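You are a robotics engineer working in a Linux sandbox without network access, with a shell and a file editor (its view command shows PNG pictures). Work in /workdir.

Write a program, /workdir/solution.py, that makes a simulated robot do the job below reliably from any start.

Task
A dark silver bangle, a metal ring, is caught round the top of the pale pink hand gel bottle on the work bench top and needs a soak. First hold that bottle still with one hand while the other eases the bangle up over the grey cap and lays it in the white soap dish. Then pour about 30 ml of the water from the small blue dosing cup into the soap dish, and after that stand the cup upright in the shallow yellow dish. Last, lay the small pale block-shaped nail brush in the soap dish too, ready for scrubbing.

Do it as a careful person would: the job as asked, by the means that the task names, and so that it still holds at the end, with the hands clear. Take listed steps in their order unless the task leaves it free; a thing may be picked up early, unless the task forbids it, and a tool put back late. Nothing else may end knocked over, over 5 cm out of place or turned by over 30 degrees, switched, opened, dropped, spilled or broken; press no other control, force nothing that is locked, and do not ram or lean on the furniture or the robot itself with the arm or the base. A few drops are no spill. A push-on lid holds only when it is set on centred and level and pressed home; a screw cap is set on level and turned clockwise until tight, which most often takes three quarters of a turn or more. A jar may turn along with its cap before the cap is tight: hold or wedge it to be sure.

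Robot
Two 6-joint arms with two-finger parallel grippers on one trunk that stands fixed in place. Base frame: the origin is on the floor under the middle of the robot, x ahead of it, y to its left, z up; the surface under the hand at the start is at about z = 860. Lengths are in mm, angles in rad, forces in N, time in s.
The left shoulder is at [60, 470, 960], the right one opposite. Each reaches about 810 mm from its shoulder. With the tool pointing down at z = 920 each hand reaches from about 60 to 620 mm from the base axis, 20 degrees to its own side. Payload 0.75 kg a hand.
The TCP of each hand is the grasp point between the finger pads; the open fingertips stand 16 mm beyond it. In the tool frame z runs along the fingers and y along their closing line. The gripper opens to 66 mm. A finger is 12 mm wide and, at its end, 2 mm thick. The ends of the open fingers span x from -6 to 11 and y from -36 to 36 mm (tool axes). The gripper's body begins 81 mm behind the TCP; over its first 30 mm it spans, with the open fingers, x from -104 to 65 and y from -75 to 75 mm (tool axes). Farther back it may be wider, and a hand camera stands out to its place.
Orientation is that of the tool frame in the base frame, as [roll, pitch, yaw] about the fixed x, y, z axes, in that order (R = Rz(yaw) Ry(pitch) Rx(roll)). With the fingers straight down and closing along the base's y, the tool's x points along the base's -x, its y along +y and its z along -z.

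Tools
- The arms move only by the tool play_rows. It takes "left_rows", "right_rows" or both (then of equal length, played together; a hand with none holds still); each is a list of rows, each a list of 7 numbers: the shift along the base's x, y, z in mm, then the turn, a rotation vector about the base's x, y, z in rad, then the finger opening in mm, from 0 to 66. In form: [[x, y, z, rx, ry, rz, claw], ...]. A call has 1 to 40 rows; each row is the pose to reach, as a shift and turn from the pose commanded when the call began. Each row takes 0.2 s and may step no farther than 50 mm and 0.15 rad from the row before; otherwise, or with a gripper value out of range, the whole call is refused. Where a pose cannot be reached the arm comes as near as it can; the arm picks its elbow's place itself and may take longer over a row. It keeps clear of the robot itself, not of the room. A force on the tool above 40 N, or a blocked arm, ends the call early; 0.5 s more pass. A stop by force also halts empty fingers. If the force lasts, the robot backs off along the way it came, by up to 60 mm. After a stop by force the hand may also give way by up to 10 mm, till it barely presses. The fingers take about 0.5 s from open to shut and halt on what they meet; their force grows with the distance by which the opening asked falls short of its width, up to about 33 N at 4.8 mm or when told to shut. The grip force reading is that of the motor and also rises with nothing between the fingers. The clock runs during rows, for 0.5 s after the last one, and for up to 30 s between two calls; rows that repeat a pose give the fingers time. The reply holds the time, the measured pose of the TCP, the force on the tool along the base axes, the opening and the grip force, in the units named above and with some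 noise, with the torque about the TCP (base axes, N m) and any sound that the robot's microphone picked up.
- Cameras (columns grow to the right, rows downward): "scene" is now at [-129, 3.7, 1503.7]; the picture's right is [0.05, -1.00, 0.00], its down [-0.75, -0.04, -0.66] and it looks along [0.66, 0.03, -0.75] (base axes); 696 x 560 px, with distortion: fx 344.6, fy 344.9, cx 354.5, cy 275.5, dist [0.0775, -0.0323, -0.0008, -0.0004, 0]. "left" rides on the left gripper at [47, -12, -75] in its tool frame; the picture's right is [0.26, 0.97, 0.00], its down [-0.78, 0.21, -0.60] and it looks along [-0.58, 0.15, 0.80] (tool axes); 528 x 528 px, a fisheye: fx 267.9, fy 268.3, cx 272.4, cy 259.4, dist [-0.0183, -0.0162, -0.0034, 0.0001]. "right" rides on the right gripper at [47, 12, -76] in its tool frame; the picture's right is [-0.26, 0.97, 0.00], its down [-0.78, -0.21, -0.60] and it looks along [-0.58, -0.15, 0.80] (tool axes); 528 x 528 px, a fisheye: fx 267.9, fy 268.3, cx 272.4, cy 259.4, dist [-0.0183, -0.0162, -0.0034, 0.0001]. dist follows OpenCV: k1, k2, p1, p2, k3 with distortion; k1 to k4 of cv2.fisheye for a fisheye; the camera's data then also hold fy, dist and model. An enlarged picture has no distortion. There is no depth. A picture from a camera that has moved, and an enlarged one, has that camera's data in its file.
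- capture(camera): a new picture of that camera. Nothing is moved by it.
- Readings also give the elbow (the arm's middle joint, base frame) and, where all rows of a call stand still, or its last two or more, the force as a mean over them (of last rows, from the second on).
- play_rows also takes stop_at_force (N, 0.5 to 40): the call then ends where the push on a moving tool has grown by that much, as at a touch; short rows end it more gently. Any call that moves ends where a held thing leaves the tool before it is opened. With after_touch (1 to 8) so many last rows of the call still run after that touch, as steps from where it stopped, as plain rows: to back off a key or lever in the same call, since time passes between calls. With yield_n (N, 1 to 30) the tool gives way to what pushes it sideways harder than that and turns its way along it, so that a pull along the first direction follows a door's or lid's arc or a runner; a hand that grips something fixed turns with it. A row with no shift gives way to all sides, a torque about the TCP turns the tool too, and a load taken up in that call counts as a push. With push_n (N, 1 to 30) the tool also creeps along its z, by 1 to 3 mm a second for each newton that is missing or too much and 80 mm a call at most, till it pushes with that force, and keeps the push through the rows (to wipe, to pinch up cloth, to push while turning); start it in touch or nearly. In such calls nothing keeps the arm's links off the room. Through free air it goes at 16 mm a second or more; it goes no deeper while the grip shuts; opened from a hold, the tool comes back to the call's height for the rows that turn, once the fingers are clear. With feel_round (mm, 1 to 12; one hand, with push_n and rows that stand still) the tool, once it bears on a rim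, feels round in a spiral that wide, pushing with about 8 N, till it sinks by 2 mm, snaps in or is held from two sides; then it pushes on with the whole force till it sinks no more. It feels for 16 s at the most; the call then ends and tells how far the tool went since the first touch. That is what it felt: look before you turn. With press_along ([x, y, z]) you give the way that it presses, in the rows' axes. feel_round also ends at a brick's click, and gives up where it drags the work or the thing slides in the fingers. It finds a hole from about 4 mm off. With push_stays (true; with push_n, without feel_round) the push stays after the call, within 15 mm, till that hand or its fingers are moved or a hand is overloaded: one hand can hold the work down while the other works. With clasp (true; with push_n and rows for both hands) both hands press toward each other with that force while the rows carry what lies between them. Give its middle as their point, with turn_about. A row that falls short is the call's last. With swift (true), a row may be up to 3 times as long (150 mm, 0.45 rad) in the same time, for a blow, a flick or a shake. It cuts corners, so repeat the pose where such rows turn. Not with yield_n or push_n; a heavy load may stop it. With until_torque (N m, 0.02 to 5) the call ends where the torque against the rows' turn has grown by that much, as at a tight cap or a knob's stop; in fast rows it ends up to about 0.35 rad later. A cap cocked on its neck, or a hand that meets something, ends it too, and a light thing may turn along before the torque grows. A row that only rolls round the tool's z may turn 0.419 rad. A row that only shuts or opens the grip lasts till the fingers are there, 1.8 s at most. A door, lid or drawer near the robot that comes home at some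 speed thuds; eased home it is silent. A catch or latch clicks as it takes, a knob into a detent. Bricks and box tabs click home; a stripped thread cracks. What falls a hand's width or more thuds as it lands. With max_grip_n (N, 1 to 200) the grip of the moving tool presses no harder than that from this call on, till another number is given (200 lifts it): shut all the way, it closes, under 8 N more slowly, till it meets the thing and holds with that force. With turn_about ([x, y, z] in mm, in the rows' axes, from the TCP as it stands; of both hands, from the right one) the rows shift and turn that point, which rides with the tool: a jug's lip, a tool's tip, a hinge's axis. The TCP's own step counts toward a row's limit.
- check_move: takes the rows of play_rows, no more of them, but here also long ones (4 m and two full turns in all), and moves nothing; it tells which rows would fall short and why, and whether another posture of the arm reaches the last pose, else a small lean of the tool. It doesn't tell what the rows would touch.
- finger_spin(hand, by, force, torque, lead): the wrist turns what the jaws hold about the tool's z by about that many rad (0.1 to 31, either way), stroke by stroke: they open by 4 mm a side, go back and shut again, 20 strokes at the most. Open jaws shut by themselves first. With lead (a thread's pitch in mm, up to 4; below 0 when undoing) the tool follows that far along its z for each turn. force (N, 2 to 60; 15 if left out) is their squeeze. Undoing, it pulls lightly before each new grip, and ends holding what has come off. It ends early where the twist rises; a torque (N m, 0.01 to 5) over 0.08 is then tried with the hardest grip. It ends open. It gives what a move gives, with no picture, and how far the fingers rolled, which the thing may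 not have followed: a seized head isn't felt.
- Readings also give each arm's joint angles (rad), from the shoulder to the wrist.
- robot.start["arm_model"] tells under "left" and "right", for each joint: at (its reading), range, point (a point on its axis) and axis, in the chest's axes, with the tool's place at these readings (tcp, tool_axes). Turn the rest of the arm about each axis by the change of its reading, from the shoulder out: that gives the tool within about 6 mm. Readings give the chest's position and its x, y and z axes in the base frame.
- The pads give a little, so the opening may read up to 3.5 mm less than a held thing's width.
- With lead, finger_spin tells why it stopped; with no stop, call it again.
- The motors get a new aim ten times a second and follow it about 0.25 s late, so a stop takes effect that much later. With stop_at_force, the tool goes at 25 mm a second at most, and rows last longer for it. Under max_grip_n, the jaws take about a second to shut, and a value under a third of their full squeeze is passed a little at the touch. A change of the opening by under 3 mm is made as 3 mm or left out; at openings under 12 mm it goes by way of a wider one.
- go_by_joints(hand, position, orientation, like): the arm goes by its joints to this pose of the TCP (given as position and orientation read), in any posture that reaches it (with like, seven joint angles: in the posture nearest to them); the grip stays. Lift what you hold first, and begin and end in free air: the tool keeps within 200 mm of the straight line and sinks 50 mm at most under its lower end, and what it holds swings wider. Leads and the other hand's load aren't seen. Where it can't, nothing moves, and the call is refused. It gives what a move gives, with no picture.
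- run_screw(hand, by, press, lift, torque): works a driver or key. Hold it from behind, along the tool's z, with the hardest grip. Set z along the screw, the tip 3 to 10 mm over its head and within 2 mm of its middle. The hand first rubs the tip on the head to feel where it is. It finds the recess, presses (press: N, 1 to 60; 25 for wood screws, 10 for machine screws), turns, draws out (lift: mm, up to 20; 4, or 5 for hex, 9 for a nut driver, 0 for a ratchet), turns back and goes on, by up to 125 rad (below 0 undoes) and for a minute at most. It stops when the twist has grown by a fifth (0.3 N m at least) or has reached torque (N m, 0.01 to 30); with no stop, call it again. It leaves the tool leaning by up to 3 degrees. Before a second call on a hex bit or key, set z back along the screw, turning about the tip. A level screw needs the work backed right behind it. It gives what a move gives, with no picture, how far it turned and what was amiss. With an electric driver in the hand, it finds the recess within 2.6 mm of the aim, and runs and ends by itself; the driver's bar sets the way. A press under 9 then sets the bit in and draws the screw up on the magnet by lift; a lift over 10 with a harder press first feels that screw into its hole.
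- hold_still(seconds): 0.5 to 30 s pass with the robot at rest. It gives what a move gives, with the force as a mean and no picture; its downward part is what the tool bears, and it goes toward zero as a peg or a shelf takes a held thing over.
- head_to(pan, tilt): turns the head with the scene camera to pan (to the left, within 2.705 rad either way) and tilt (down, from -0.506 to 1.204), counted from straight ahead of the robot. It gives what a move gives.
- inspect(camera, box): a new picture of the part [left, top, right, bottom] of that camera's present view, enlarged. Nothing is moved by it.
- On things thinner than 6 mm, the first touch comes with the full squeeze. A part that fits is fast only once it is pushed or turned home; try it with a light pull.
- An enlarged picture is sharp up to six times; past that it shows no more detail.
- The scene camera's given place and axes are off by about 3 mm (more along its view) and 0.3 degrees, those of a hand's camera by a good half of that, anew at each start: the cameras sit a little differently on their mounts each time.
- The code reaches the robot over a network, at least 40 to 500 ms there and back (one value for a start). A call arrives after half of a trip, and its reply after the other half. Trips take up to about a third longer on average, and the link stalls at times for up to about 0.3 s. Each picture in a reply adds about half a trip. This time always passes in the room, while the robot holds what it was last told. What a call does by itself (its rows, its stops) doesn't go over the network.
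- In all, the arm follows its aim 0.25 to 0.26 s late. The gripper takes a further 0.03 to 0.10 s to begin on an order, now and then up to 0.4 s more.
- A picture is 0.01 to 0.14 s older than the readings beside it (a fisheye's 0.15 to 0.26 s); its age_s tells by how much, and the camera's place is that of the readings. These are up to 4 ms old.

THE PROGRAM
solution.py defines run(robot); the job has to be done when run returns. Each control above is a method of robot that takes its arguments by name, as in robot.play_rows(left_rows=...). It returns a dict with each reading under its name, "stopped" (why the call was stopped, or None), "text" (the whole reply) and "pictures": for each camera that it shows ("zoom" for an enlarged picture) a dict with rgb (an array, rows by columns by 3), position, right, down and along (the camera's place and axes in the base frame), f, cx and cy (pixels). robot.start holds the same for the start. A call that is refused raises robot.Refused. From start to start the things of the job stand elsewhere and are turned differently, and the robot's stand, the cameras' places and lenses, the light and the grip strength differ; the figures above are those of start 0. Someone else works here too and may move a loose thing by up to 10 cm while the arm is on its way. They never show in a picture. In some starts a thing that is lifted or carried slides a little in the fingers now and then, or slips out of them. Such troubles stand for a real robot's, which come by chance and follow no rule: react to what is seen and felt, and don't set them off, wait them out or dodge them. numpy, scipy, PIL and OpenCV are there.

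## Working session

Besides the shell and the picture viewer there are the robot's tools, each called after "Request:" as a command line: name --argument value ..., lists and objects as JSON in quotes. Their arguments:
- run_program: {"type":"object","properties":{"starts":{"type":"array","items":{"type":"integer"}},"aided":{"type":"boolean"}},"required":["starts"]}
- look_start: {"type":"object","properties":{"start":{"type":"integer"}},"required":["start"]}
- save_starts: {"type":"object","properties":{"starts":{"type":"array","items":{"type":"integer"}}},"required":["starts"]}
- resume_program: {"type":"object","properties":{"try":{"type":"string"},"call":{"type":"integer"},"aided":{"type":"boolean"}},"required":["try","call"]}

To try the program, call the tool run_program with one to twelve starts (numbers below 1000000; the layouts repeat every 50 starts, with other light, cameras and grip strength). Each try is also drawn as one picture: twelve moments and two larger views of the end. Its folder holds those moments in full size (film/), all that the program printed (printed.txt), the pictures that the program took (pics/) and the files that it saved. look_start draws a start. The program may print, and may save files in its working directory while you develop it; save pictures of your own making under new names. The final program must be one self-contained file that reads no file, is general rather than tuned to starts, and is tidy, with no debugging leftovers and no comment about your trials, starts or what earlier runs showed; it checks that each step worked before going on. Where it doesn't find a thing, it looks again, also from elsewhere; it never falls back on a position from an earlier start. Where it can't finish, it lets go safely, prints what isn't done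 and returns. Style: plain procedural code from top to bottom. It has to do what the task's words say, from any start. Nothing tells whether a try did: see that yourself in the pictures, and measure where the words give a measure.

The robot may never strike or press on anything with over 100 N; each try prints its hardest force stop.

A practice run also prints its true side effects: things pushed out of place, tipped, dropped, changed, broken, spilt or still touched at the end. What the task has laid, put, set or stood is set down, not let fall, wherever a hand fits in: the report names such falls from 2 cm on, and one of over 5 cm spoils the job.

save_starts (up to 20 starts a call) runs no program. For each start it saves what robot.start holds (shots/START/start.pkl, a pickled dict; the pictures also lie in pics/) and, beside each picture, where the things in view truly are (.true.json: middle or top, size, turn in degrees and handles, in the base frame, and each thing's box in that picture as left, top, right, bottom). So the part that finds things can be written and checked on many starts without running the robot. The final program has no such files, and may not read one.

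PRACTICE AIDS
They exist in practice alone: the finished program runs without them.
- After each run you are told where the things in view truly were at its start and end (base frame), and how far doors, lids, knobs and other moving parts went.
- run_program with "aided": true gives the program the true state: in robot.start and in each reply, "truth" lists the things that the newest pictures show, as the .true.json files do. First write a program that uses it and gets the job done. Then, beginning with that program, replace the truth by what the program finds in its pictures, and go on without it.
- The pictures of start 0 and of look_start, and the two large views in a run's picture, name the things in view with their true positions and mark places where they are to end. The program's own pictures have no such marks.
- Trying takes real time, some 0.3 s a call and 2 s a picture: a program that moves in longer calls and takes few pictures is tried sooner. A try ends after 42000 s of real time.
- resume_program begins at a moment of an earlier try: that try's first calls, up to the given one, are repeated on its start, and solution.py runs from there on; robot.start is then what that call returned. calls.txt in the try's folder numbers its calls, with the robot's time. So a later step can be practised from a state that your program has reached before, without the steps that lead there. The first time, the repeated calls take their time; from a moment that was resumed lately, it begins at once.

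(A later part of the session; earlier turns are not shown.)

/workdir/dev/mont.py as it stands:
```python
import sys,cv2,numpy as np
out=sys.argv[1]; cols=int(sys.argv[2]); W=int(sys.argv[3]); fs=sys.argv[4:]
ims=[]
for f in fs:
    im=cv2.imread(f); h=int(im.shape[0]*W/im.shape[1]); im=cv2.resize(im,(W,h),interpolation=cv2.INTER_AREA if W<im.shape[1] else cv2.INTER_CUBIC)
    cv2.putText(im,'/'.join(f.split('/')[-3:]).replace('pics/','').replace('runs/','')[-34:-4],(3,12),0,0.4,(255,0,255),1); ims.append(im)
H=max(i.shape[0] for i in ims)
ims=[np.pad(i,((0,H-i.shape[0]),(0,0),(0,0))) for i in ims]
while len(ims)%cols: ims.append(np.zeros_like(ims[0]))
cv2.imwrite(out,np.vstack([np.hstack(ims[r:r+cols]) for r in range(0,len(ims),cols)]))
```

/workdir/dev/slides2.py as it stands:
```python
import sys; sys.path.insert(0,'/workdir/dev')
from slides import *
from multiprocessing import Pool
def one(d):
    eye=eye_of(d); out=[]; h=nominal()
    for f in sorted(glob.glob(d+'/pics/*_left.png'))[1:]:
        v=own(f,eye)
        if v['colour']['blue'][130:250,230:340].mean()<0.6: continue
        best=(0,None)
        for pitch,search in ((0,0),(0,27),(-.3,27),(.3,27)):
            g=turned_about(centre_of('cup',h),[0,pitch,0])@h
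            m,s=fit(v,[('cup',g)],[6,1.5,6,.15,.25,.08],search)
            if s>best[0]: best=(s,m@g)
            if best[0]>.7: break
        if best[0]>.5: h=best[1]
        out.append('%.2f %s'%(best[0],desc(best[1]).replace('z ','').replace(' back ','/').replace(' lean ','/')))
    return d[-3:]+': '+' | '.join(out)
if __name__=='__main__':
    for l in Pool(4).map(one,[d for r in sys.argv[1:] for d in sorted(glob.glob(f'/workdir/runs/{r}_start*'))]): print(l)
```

View /workdir/view/ends.png

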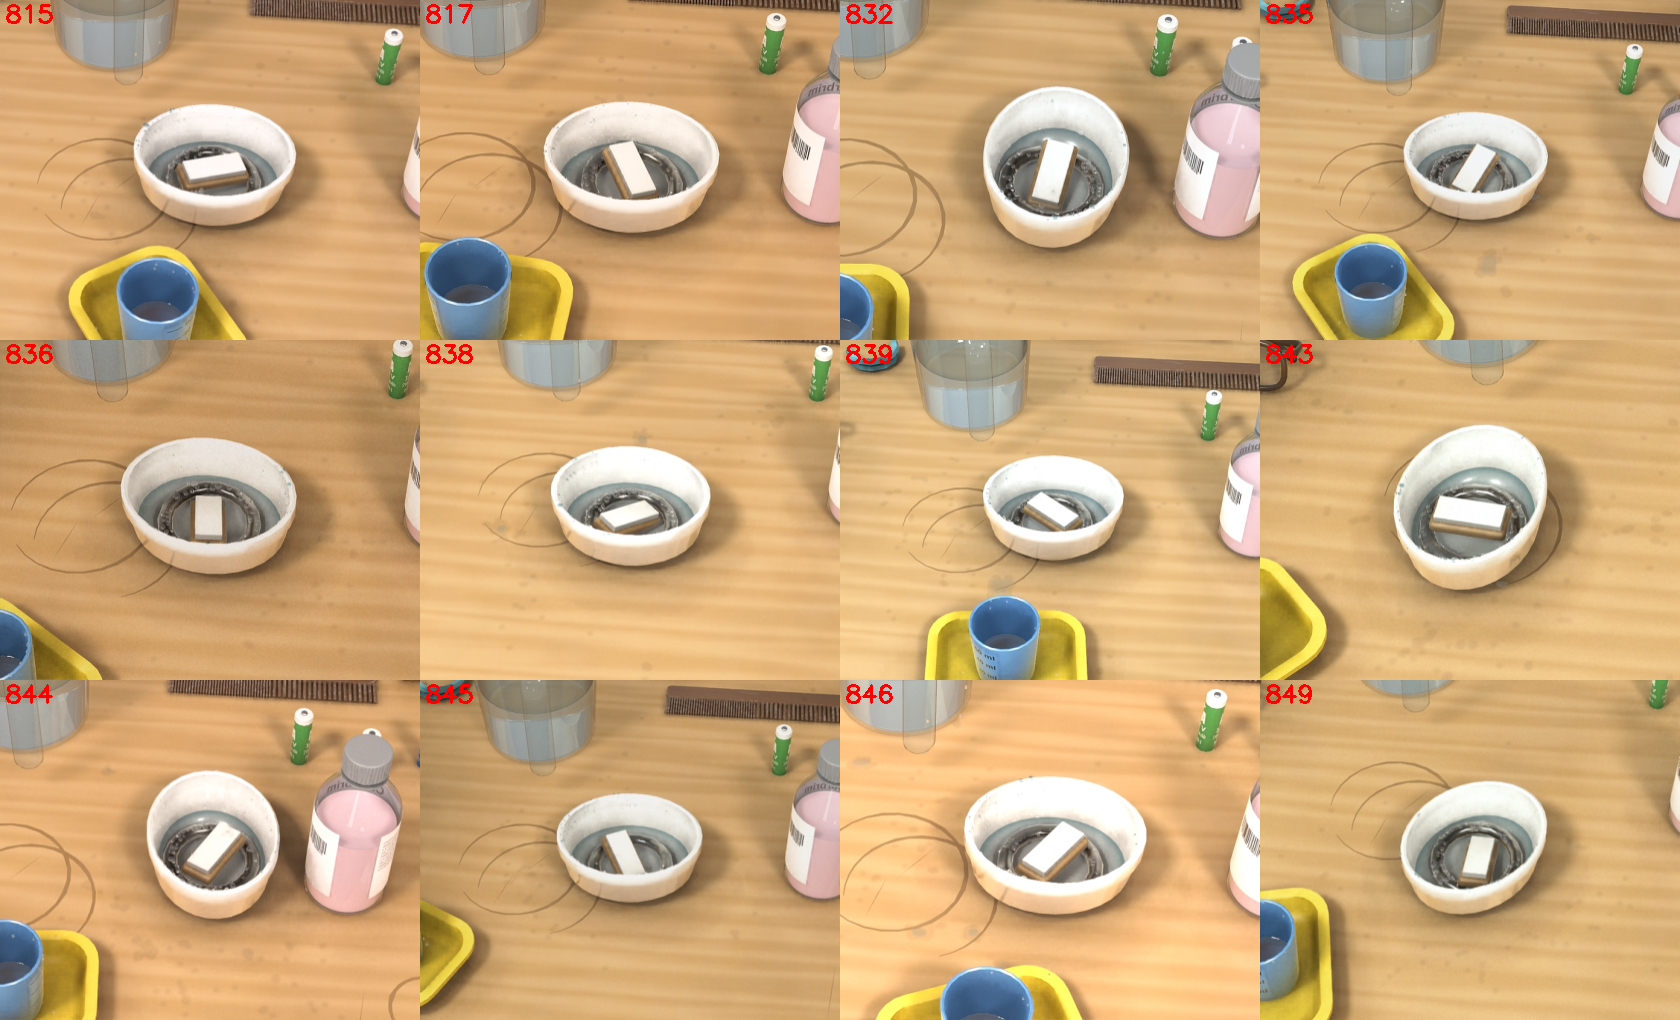

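```bash
cd /workdir; export OMP_NUM_THREADS=1 OPENBLAS_NUM_THREADS=1; timeout 550 python dev/slides2.py 034
```

```text
815: 0.52 43.6/5.3/67 | 0.80 41.5/-1.3/53 | 0.83 41.5/-1.3/53 | 0.81 41.4/-1.4/53 | 0.80 41.5/-1.3/53 | 0.76 41.6/-1.3/53
817: 0.46 40.8/2.9/69 | 0.74 35.3/-3.0/55 | 0.78 35.4/-2.9/55 | 0.83 35.5/-2.8/56 | 0.78 35.4/-2.9/55
832: 0.44 45.9/-1.9/32 | 0.70 37.1/0.5/55 | 0.77 36.1/-2.1/53 | 0.77 35.9/-2.4/53 | 0.75 36.0/-4.0/53 | 0.76 35.9/-4.0/53 | 0.81 30.5/-10.7/49 | 0.73 31.1/-10.2/51
835: 0.45 38.0/-5.2/35 | 0.76 36.9/-0.1/55 | 0.83 36.9/0.1/55 | 0.84 36.9/0.1/56 | 0.80 37.0/-0.1/55 | 0.78 37.0/-0.1/55
836: 0.52 60.7/5.4/53 | 0.68 39.5/-2.9/52 | 0.74 47.2/-9.3/30 | 0.81 47.3/-9.3/30 | 0.76 47.2/-9.3/30 | 0.49 28.3/2.3/30 | 0.74 35.9/-1.6/52 | 0.74 34.8/-4.1/49 | 0.75 34.8/-4.0/50 | 0.80 35.0/-3.9/50 | 0.74 35.1/-3.9/50
838: 0.52 60.3/11.4/53 | 0.73 37.3/-2.8/51 | 0.77 36.5/-5.0/49 | 0.75 36.5/-5.1/49 | 0.77 35.2/-7.7/50 | 0.71 35.4/-7.5/50
839: 0.44 38.3/-7.2/33 | 0.76 36.0/-3.4/54 | 0.82 36.0/-3.2/55 | 0.82 36.1/-3.2/55 | 0.79 36.0/-3.5/54 | 0.75 36.0/-3.6/54
843: 0.56 61.1/9.7/54 | 0.83 37.6/-1.5/52 | 0.83 37.8/-1.1/52 | 0.85 37.8/-1.1/52 | 0.82 37.4/-1.7/51
844: 0.46 47.6/-2.1/40 | 0.76 38.1/-3.0/52 | 0.85 38.1/-2.9/52 | 0.83 38.2/-2.8/52 | 0.82 36.1/-6.2/48 | 0.78 33.0/-11.1/48
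845: 0.54 61.6/11.5/54 | 0.76 36.2/-0.3/52 | 0.86 36.0/-0.6/51 | 0.83 36.1/-0.5/52 | 0.77 36.2/-0.4/52 | 0.72 36.2/-0.5/52
846: 0.49 42.5/8.4/66 | 0.78 37.6/-2.4/53 | 0.86 37.1/-2.8/51 | 0.80 37.1/-2.7/51 | 0.81 37.2/-2.6/51 | 0.80 34.0/-4.3/47
849: 0.51 42.8/2.4/65 | 0.74 34.7/0.1/52 | 0.77 34.7/0.0/52 | 0.77 34.7/0.1/52 | 0.80 34.4/-0.4/51 | 0.74 34.5/-0.4/51
```

View /workdir/runs/034_start836/film.png

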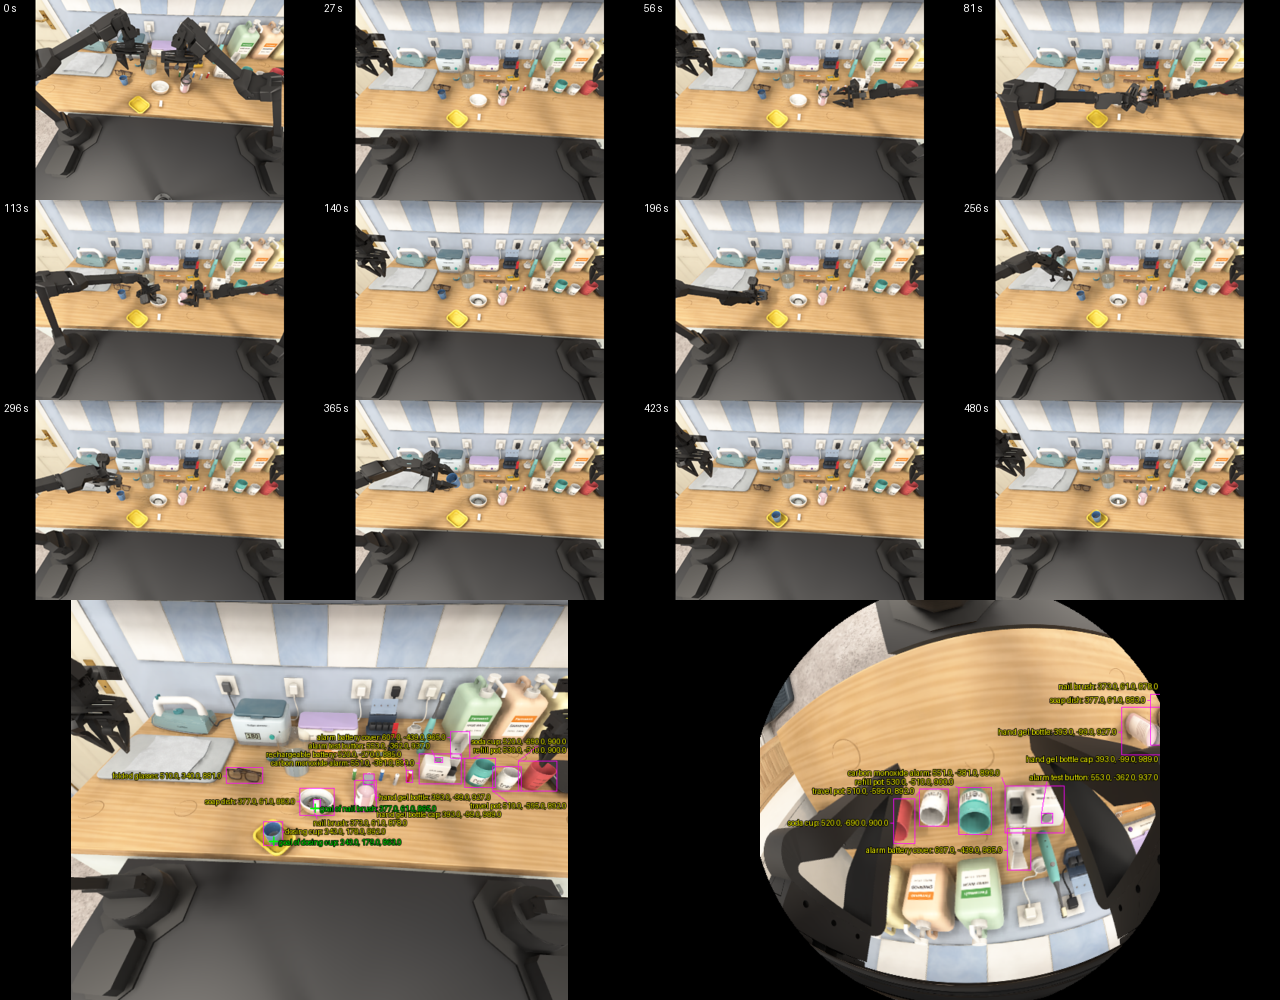

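```bash
cd /workdir; for s in 832 817; do echo == $s; ls runs/034_start$s/pics | grep png | tail -n 32 | tr '\n' ' '; echo; tail -n 45 runs/034_start$s/calls.txt | cut -c1-90; done
```

```text
== 832
085_left.png 088_left.png 096_scene.png 097_zoom.png 099_left.png 102_left.png 110_scene.png 111_zoom.png 113_left.png 116_left.png 124_scene.png 125_zoom.png 126_zoom.png 127_scene.png 128_zoom.png 129_zoom.png 133_right.png 135_right.png 142_scene.png 143_zoom.png 144_zoom.png 145_scene.png 146_zoom.png 147_zoom.png 150_right.png 153_right.png 157_right.png 160_right.png 163_right.png 172_scene.png 173_zoom.png 174_zoom.png 
97 233.6 s inspect
98 235.4 s inspect
99 236.6 s capture
100 237.2 s inspect
101 239.1 s inspect
102 248.6 s play_rows
103 252.8 s play_rows
104 252.9 s capture
105 256.0 s play_rows
106 256.1 s capture
107 257.7 s play_rows
108 259.1 s play_rows
109 260.7 s play_rows
110 264.5 s play_rows
111 268.7 s play_rows
112 268.8 s capture
113 269.5 s inspect
114 275.1 s inspect
115 275.9 s capture
116 276.5 s inspect
117 278.7 s inspect
118 286.2 s play_rows
119 290.4 s play_rows
120 290.5 s capture
121 293.9 s play_rows
122 293.9 s capture
123 296.6 s play_rows
124 298.5 s play_rows
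125 300.3 s play_rows
126 300.4 s capture
127 302.6 s play_rows
128 305.1 s play_rows
129 305.2 s capture
130 308.7 s play_rows
131 308.8 s capture
132 312.2 s play_rows
133 313.2 s play_rows
134 314.1 s play_rows
135 315.7 s play_rows
136 317.4 s play_rows
137 321.2 s play_rows
138 325.4 s play_rows
139 325.5 s capture
140 326.2 s inspect
141 327.4 s inspect
== 817
073_left.png 075_left.png 078_left.png 082_left.png 087_left.png 089_left.png 097_scene.png 098_zoom.png 100_left.png 103_left.png 111_scene.png 112_zoom.png 113_zoom.png 114_scene.png 115_zoom.png 116_zoom.png 120_right.png 122_right.png 129_scene.png 130_zoom.png 131_zoom.png 132_scene.png 133_zoom.png 134_zoom.png 138_right.png 140_right.png 144_right.png 148_right.png 150_right.png 159_scene.png 160_zoom.png 161_zoom.png 
88 193.8 s inspect
89 195.2 s inspect
90 196.3 s capture
91 197.0 s inspect
92 199.4 s inspect
93 205.9 s play_rows
94 209.7 s play_rows
95 209.8 s capture
96 213.2 s play_rows
97 213.3 s capture
98 215.0 s play_rows
99 216.4 s play_rows
100 218.2 s play_rows
101 221.6 s play_rows
102 225.4 s play_rows
103 225.5 s capture
104 226.3 s inspect
105 232.6 s inspect
106 233.5 s capture
107 234.2 s inspect
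108 236.1 s inspect
109 243.4 s play_rows
110 247.4 s play_rows
111 247.5 s capture
112 251.0 s play_rows
113 251.1 s capture
114 253.8 s play_rows
115 255.4 s play_rows
116 257.2 s play_rows
117 257.3 s capture
118 263.4 s play_rows
119 266.6 s play_rows
120 266.7 s capture
121 270.6 s play_rows
122 270.7 s capture
123 273.8 s play_rows
124 274.8 s play_rows
125 275.8 s play_rows
126 277.4 s play_rows
127 279.3 s play_rows
128 283.2 s play_rows
129 288.4 s play_rows
130 288.5 s capture
131 289.2 s inspect
132 290.4 s inspect
```

```bash
cd /workdir; python dev/mont.py view/a.png 5 330 runs/034_start832/pics/{127_scene,133_right,135_right,145_scene,153_right}.png runs/034_start817/pics/{114_scene,120_right,122_right,132_scene,140_right}.png; grep -n "does not see" -B32 -A12 solution.py | head -n 130
```

```text
998-            best, arm.hold = match, motion @ guess
999-    points = carried(tool_of(arm) @ arm.hold, SHAPES[arm.load])
1000-    if arm.load == "bangle":
1001-        sections = points.reshape(8, -1, 3)
1002-        for k in range(sections.shape[1]):
1003-            hide(view, sections[:, [k - 1, k]].reshape(-1, 3))
1004-    else:
1005-        hide(view, points)
1006-
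1007-
1008-def look(job, arm, name):
1009-    """Correct where the hand is taken to be by where its camera sees a thing."""
1010-    view, things = hand_view(arm), [(name, job.things[name])]
1011-    if arm.load:
1012-        check_load(arm, view)
1013-    if name in ("bottle", "bangle") and on_bottle(job):
1014-        things = [("front of bangle", job.things["bangle"]), ("bottle", job.things["bottle"])]
1015-        things = things[::-1] if name == "bottle" else things
1016-    centre = centre_of(*things[0])
1017-    effect = influence(arm.side, arm.read)
1018-    effect[:3] += np.cross(effect[3:].T, centre - tool_of(arm)[:3, 3]).T
1019-    expected = effect @ arm.doubt @ effect.T
1020-    limit = np.sqrt(3 * np.trace(expected[:3, :3])) + 14
1021-    motion, match = fit(view, things, [10, 10, 10, 0.05, 0.05, 0.08 * (name in OBLONG)],
1022-                        min(limit, 45))
1023-    miss = np.r_[centre - carried(motion, centre), -turn_of(motion)]
1024-    sight = centre - view["pose"][:3, 3]
1025-    # From afar the brush is too small for its size to tell its distance.
1026-    speck = name == "brush" and np.linalg.norm(sight) > 200
1027-    excused = 0.5 * speck * (miss[:3] @ unit(sight)) * unit(sight)
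1028-    if match < SURE[name] or np.linalg.norm(miss[:3] - excused) > limit:
1029-        arm.doubt = arm.doubt + READING_DOUBT / 3
1030:        raise Setback(f"the {arm.side} hand does not see the {name} where it was")
1031-    noise = np.diag([0.4, 0.4, 0.4, 0.025, 0.025, 0.035 if name in OBLONG else 9]) ** 2
1032-    noise[:3, :3] += np.outer(sight, sight) * (0.06 if speck else 0.008) ** 2
1033-    gain = arm.doubt @ effect.T @ np.linalg.inv(expected + noise)
1034-    arm.error = arm.error + gain @ miss
1035-    arm.doubt = arm.doubt - gain @ effect @ arm.doubt + 100 * DRIFT
1036-
1037-
1038-# ---------------------------------------------------------------- water
1039-
1040-def cup_cells():
1041-    """Points spread evenly through the inside of the cup, and the ml that each stands for."""
1042-    low, high = np.array([[-24, -24, CUP_FLOOR], [24, 24, CUP_HEIGHT]])
```

View /workdir/view/a.png

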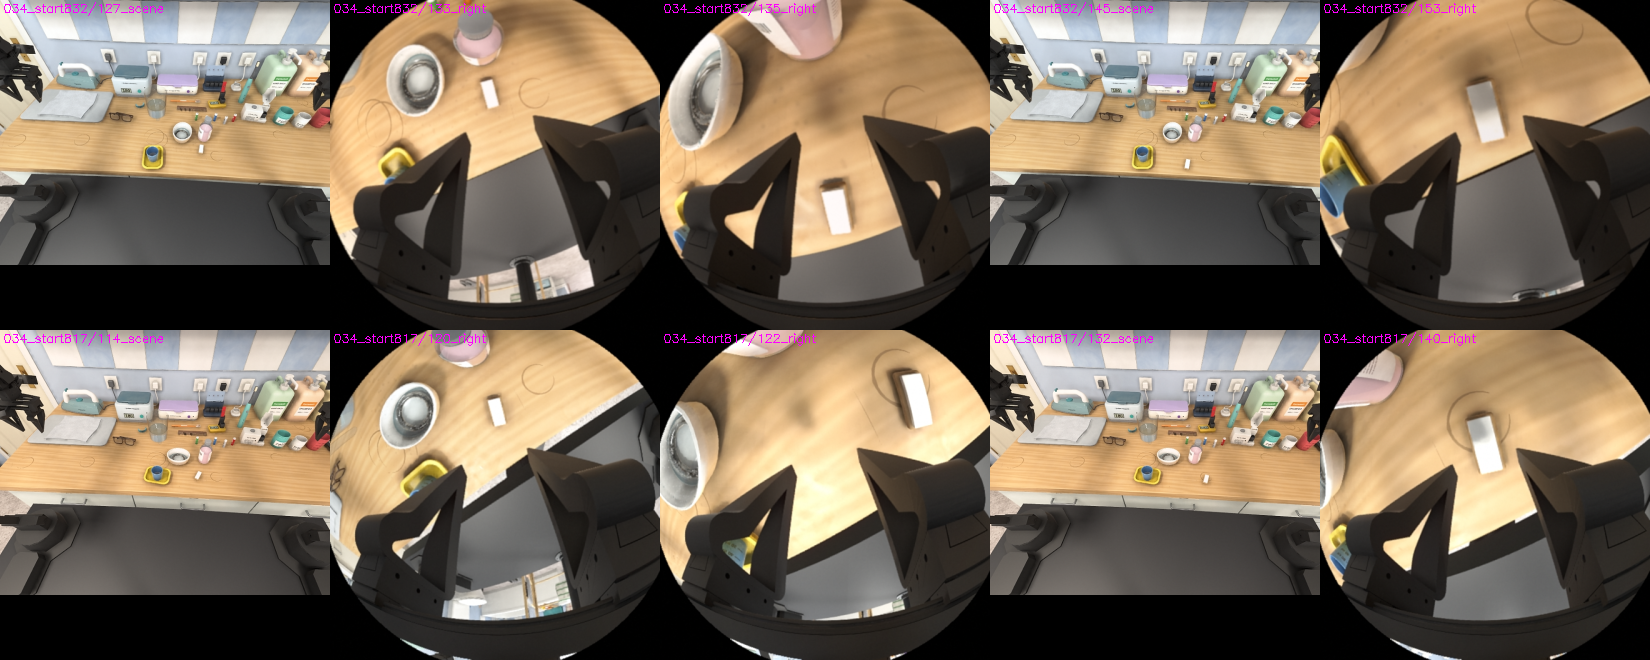

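```bash
cd /workdir; cmp solution.py runs/034_start836/solution.py && echo "same file as run 034"; sed -n 1,25p solution.py; echo ...; grep -n "#" solution.py | cut -c1-130; echo; grep -n "print(\|hold_still\|sleep\|^import\|^from\|^class\|imwrite\|np.load\|np.save" solution.py; python -m pyflakes solution.py 2>&1 | head; grep -h "" runs/034_start*/printed.txt
```

```text
same file as run 034
"""Take a bangle off a bottle, lay it in a soap dish, pour water on it and add a nail brush.

Lengths are in mm and angles in rad. A pose is a 4 x 4 matrix in the base frame; the pose of a
thing is that of the middle of its foot, the bangle's that of its centre.
"""
import itertools
from types import SimpleNamespace

import cv2
import numpy as np
from scipy.spatial import cKDTree
from scipy.spatial.transform import Rotation

BENCH = 860.0
BENCH_AREA = (150, 660, -460, 520)
UP = np.array([0.0, 0.0, 1.0])

BOTTLE_RADIUS, BOTTLE_HEIGHT, CAP_RADIUS = 29.1, 136.0, 15.3
RING_RADIUS, RING_TUBE, RING_SEAT = 29.6, 4.5, 95.5
CUP_HEIGHT, CUP_FLOOR = 54.8, 2.8
CUP_FOOT_RADIUS, CUP_RIM_RADIUS, CUP_MOUTH_RADIUS = 21.9, 25.85, 23.8
SOAP_AXES, SOAP_WALL, SOAP_HEIGHT, SOAP_FLOOR = (57.5, 45.0), 3.5, 46.5, 5.0
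YELLOW_HEIGHT, YELLOW_FLOOR = 20.0, 3.0
BRUSH_SIZE, BRUSH_HEIGHT = (50.0, 24.0), 13.0
HEIGHTS = {"bottle": BOTTLE_HEIGHT, "cup": CUP_HEIGHT, "soap dish": SOAP_HEIGHT,
...
37:# ---------------------------------------------------------------- geometry
149:# ---------------------------------------------------------------- pictures
220:# ---------------------------------------------------------------- finding things by colour
286:# ---------------------------------------------------------------- outlines
287:# An outline is a list of (points, tangents, colour). The colour, where one is named, lies on
288:# the side to the right of the tangent as the picture shows it.
370:# ---------------------------------------------------------------- aligning outlines with edges
442:# ---------------------------------------------------------------- arms
446:# How far the readings may be off, in the six joints and in a shift and a turn of the tool,
447:# and how much of that may change over each mm that the tool goes.
580:# ---------------------------------------------------------------- room to move
750:# ---------------------------------------------------------------- taking pictures
815:# ---------------------------------------------------------------- surveying the bench
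979:# ---------------------------------------------------------------- steering a hand by sight
1025:    # From afar the brush is too small for its size to tell its distance.
1038:# ---------------------------------------------------------------- water
1076:# ---------------------------------------------------------------- taking and putting
1222:# ---------------------------------------------------------------- the bangle
1308:# ---------------------------------------------------------------- the cup
1474:# ---------------------------------------------------------------- the brush
1509:# ---------------------------------------------------------------- the job

6:import itertools
7:from types import SimpleNamespace
9:import cv2
10:import numpy as np
11:from scipy.spatial import cKDTree
12:from scipy.spatial.transform import Rotation
33:class Setback(Exception):
518:    take_readings(arm, arm.robot.hold_still(seconds=1) if arm.load and reply["stopped"] else reply)
1533:            print(f"Setback: {trouble}")
1554:            print("Not done:", "; ".join(what for what, _ in STEPS[number:]))
1556:    print(f"Done, with {job.filled - job.water:.0f} ml poured.")
python3.13: No module named pyflakes
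Done, with 30 ml poured.
Setback: the right hand does not see the brush where it was
Done, with 30 ml poured.
Setback: the right hand does not see the brush where it was
Done, with 28 ml poured.
Done, with 30 ml poured.
Setback: the cup has slid in the fingers
Done, with 32 ml poured.
Done, with 29 ml poured.
Done, with 28 ml poured.
Done, with 30 ml poured.
Done, with 28 ml poured.
Done, with 30 ml poured.
Done, with 30 ml poured.
Done, with 28 ml poured.
```

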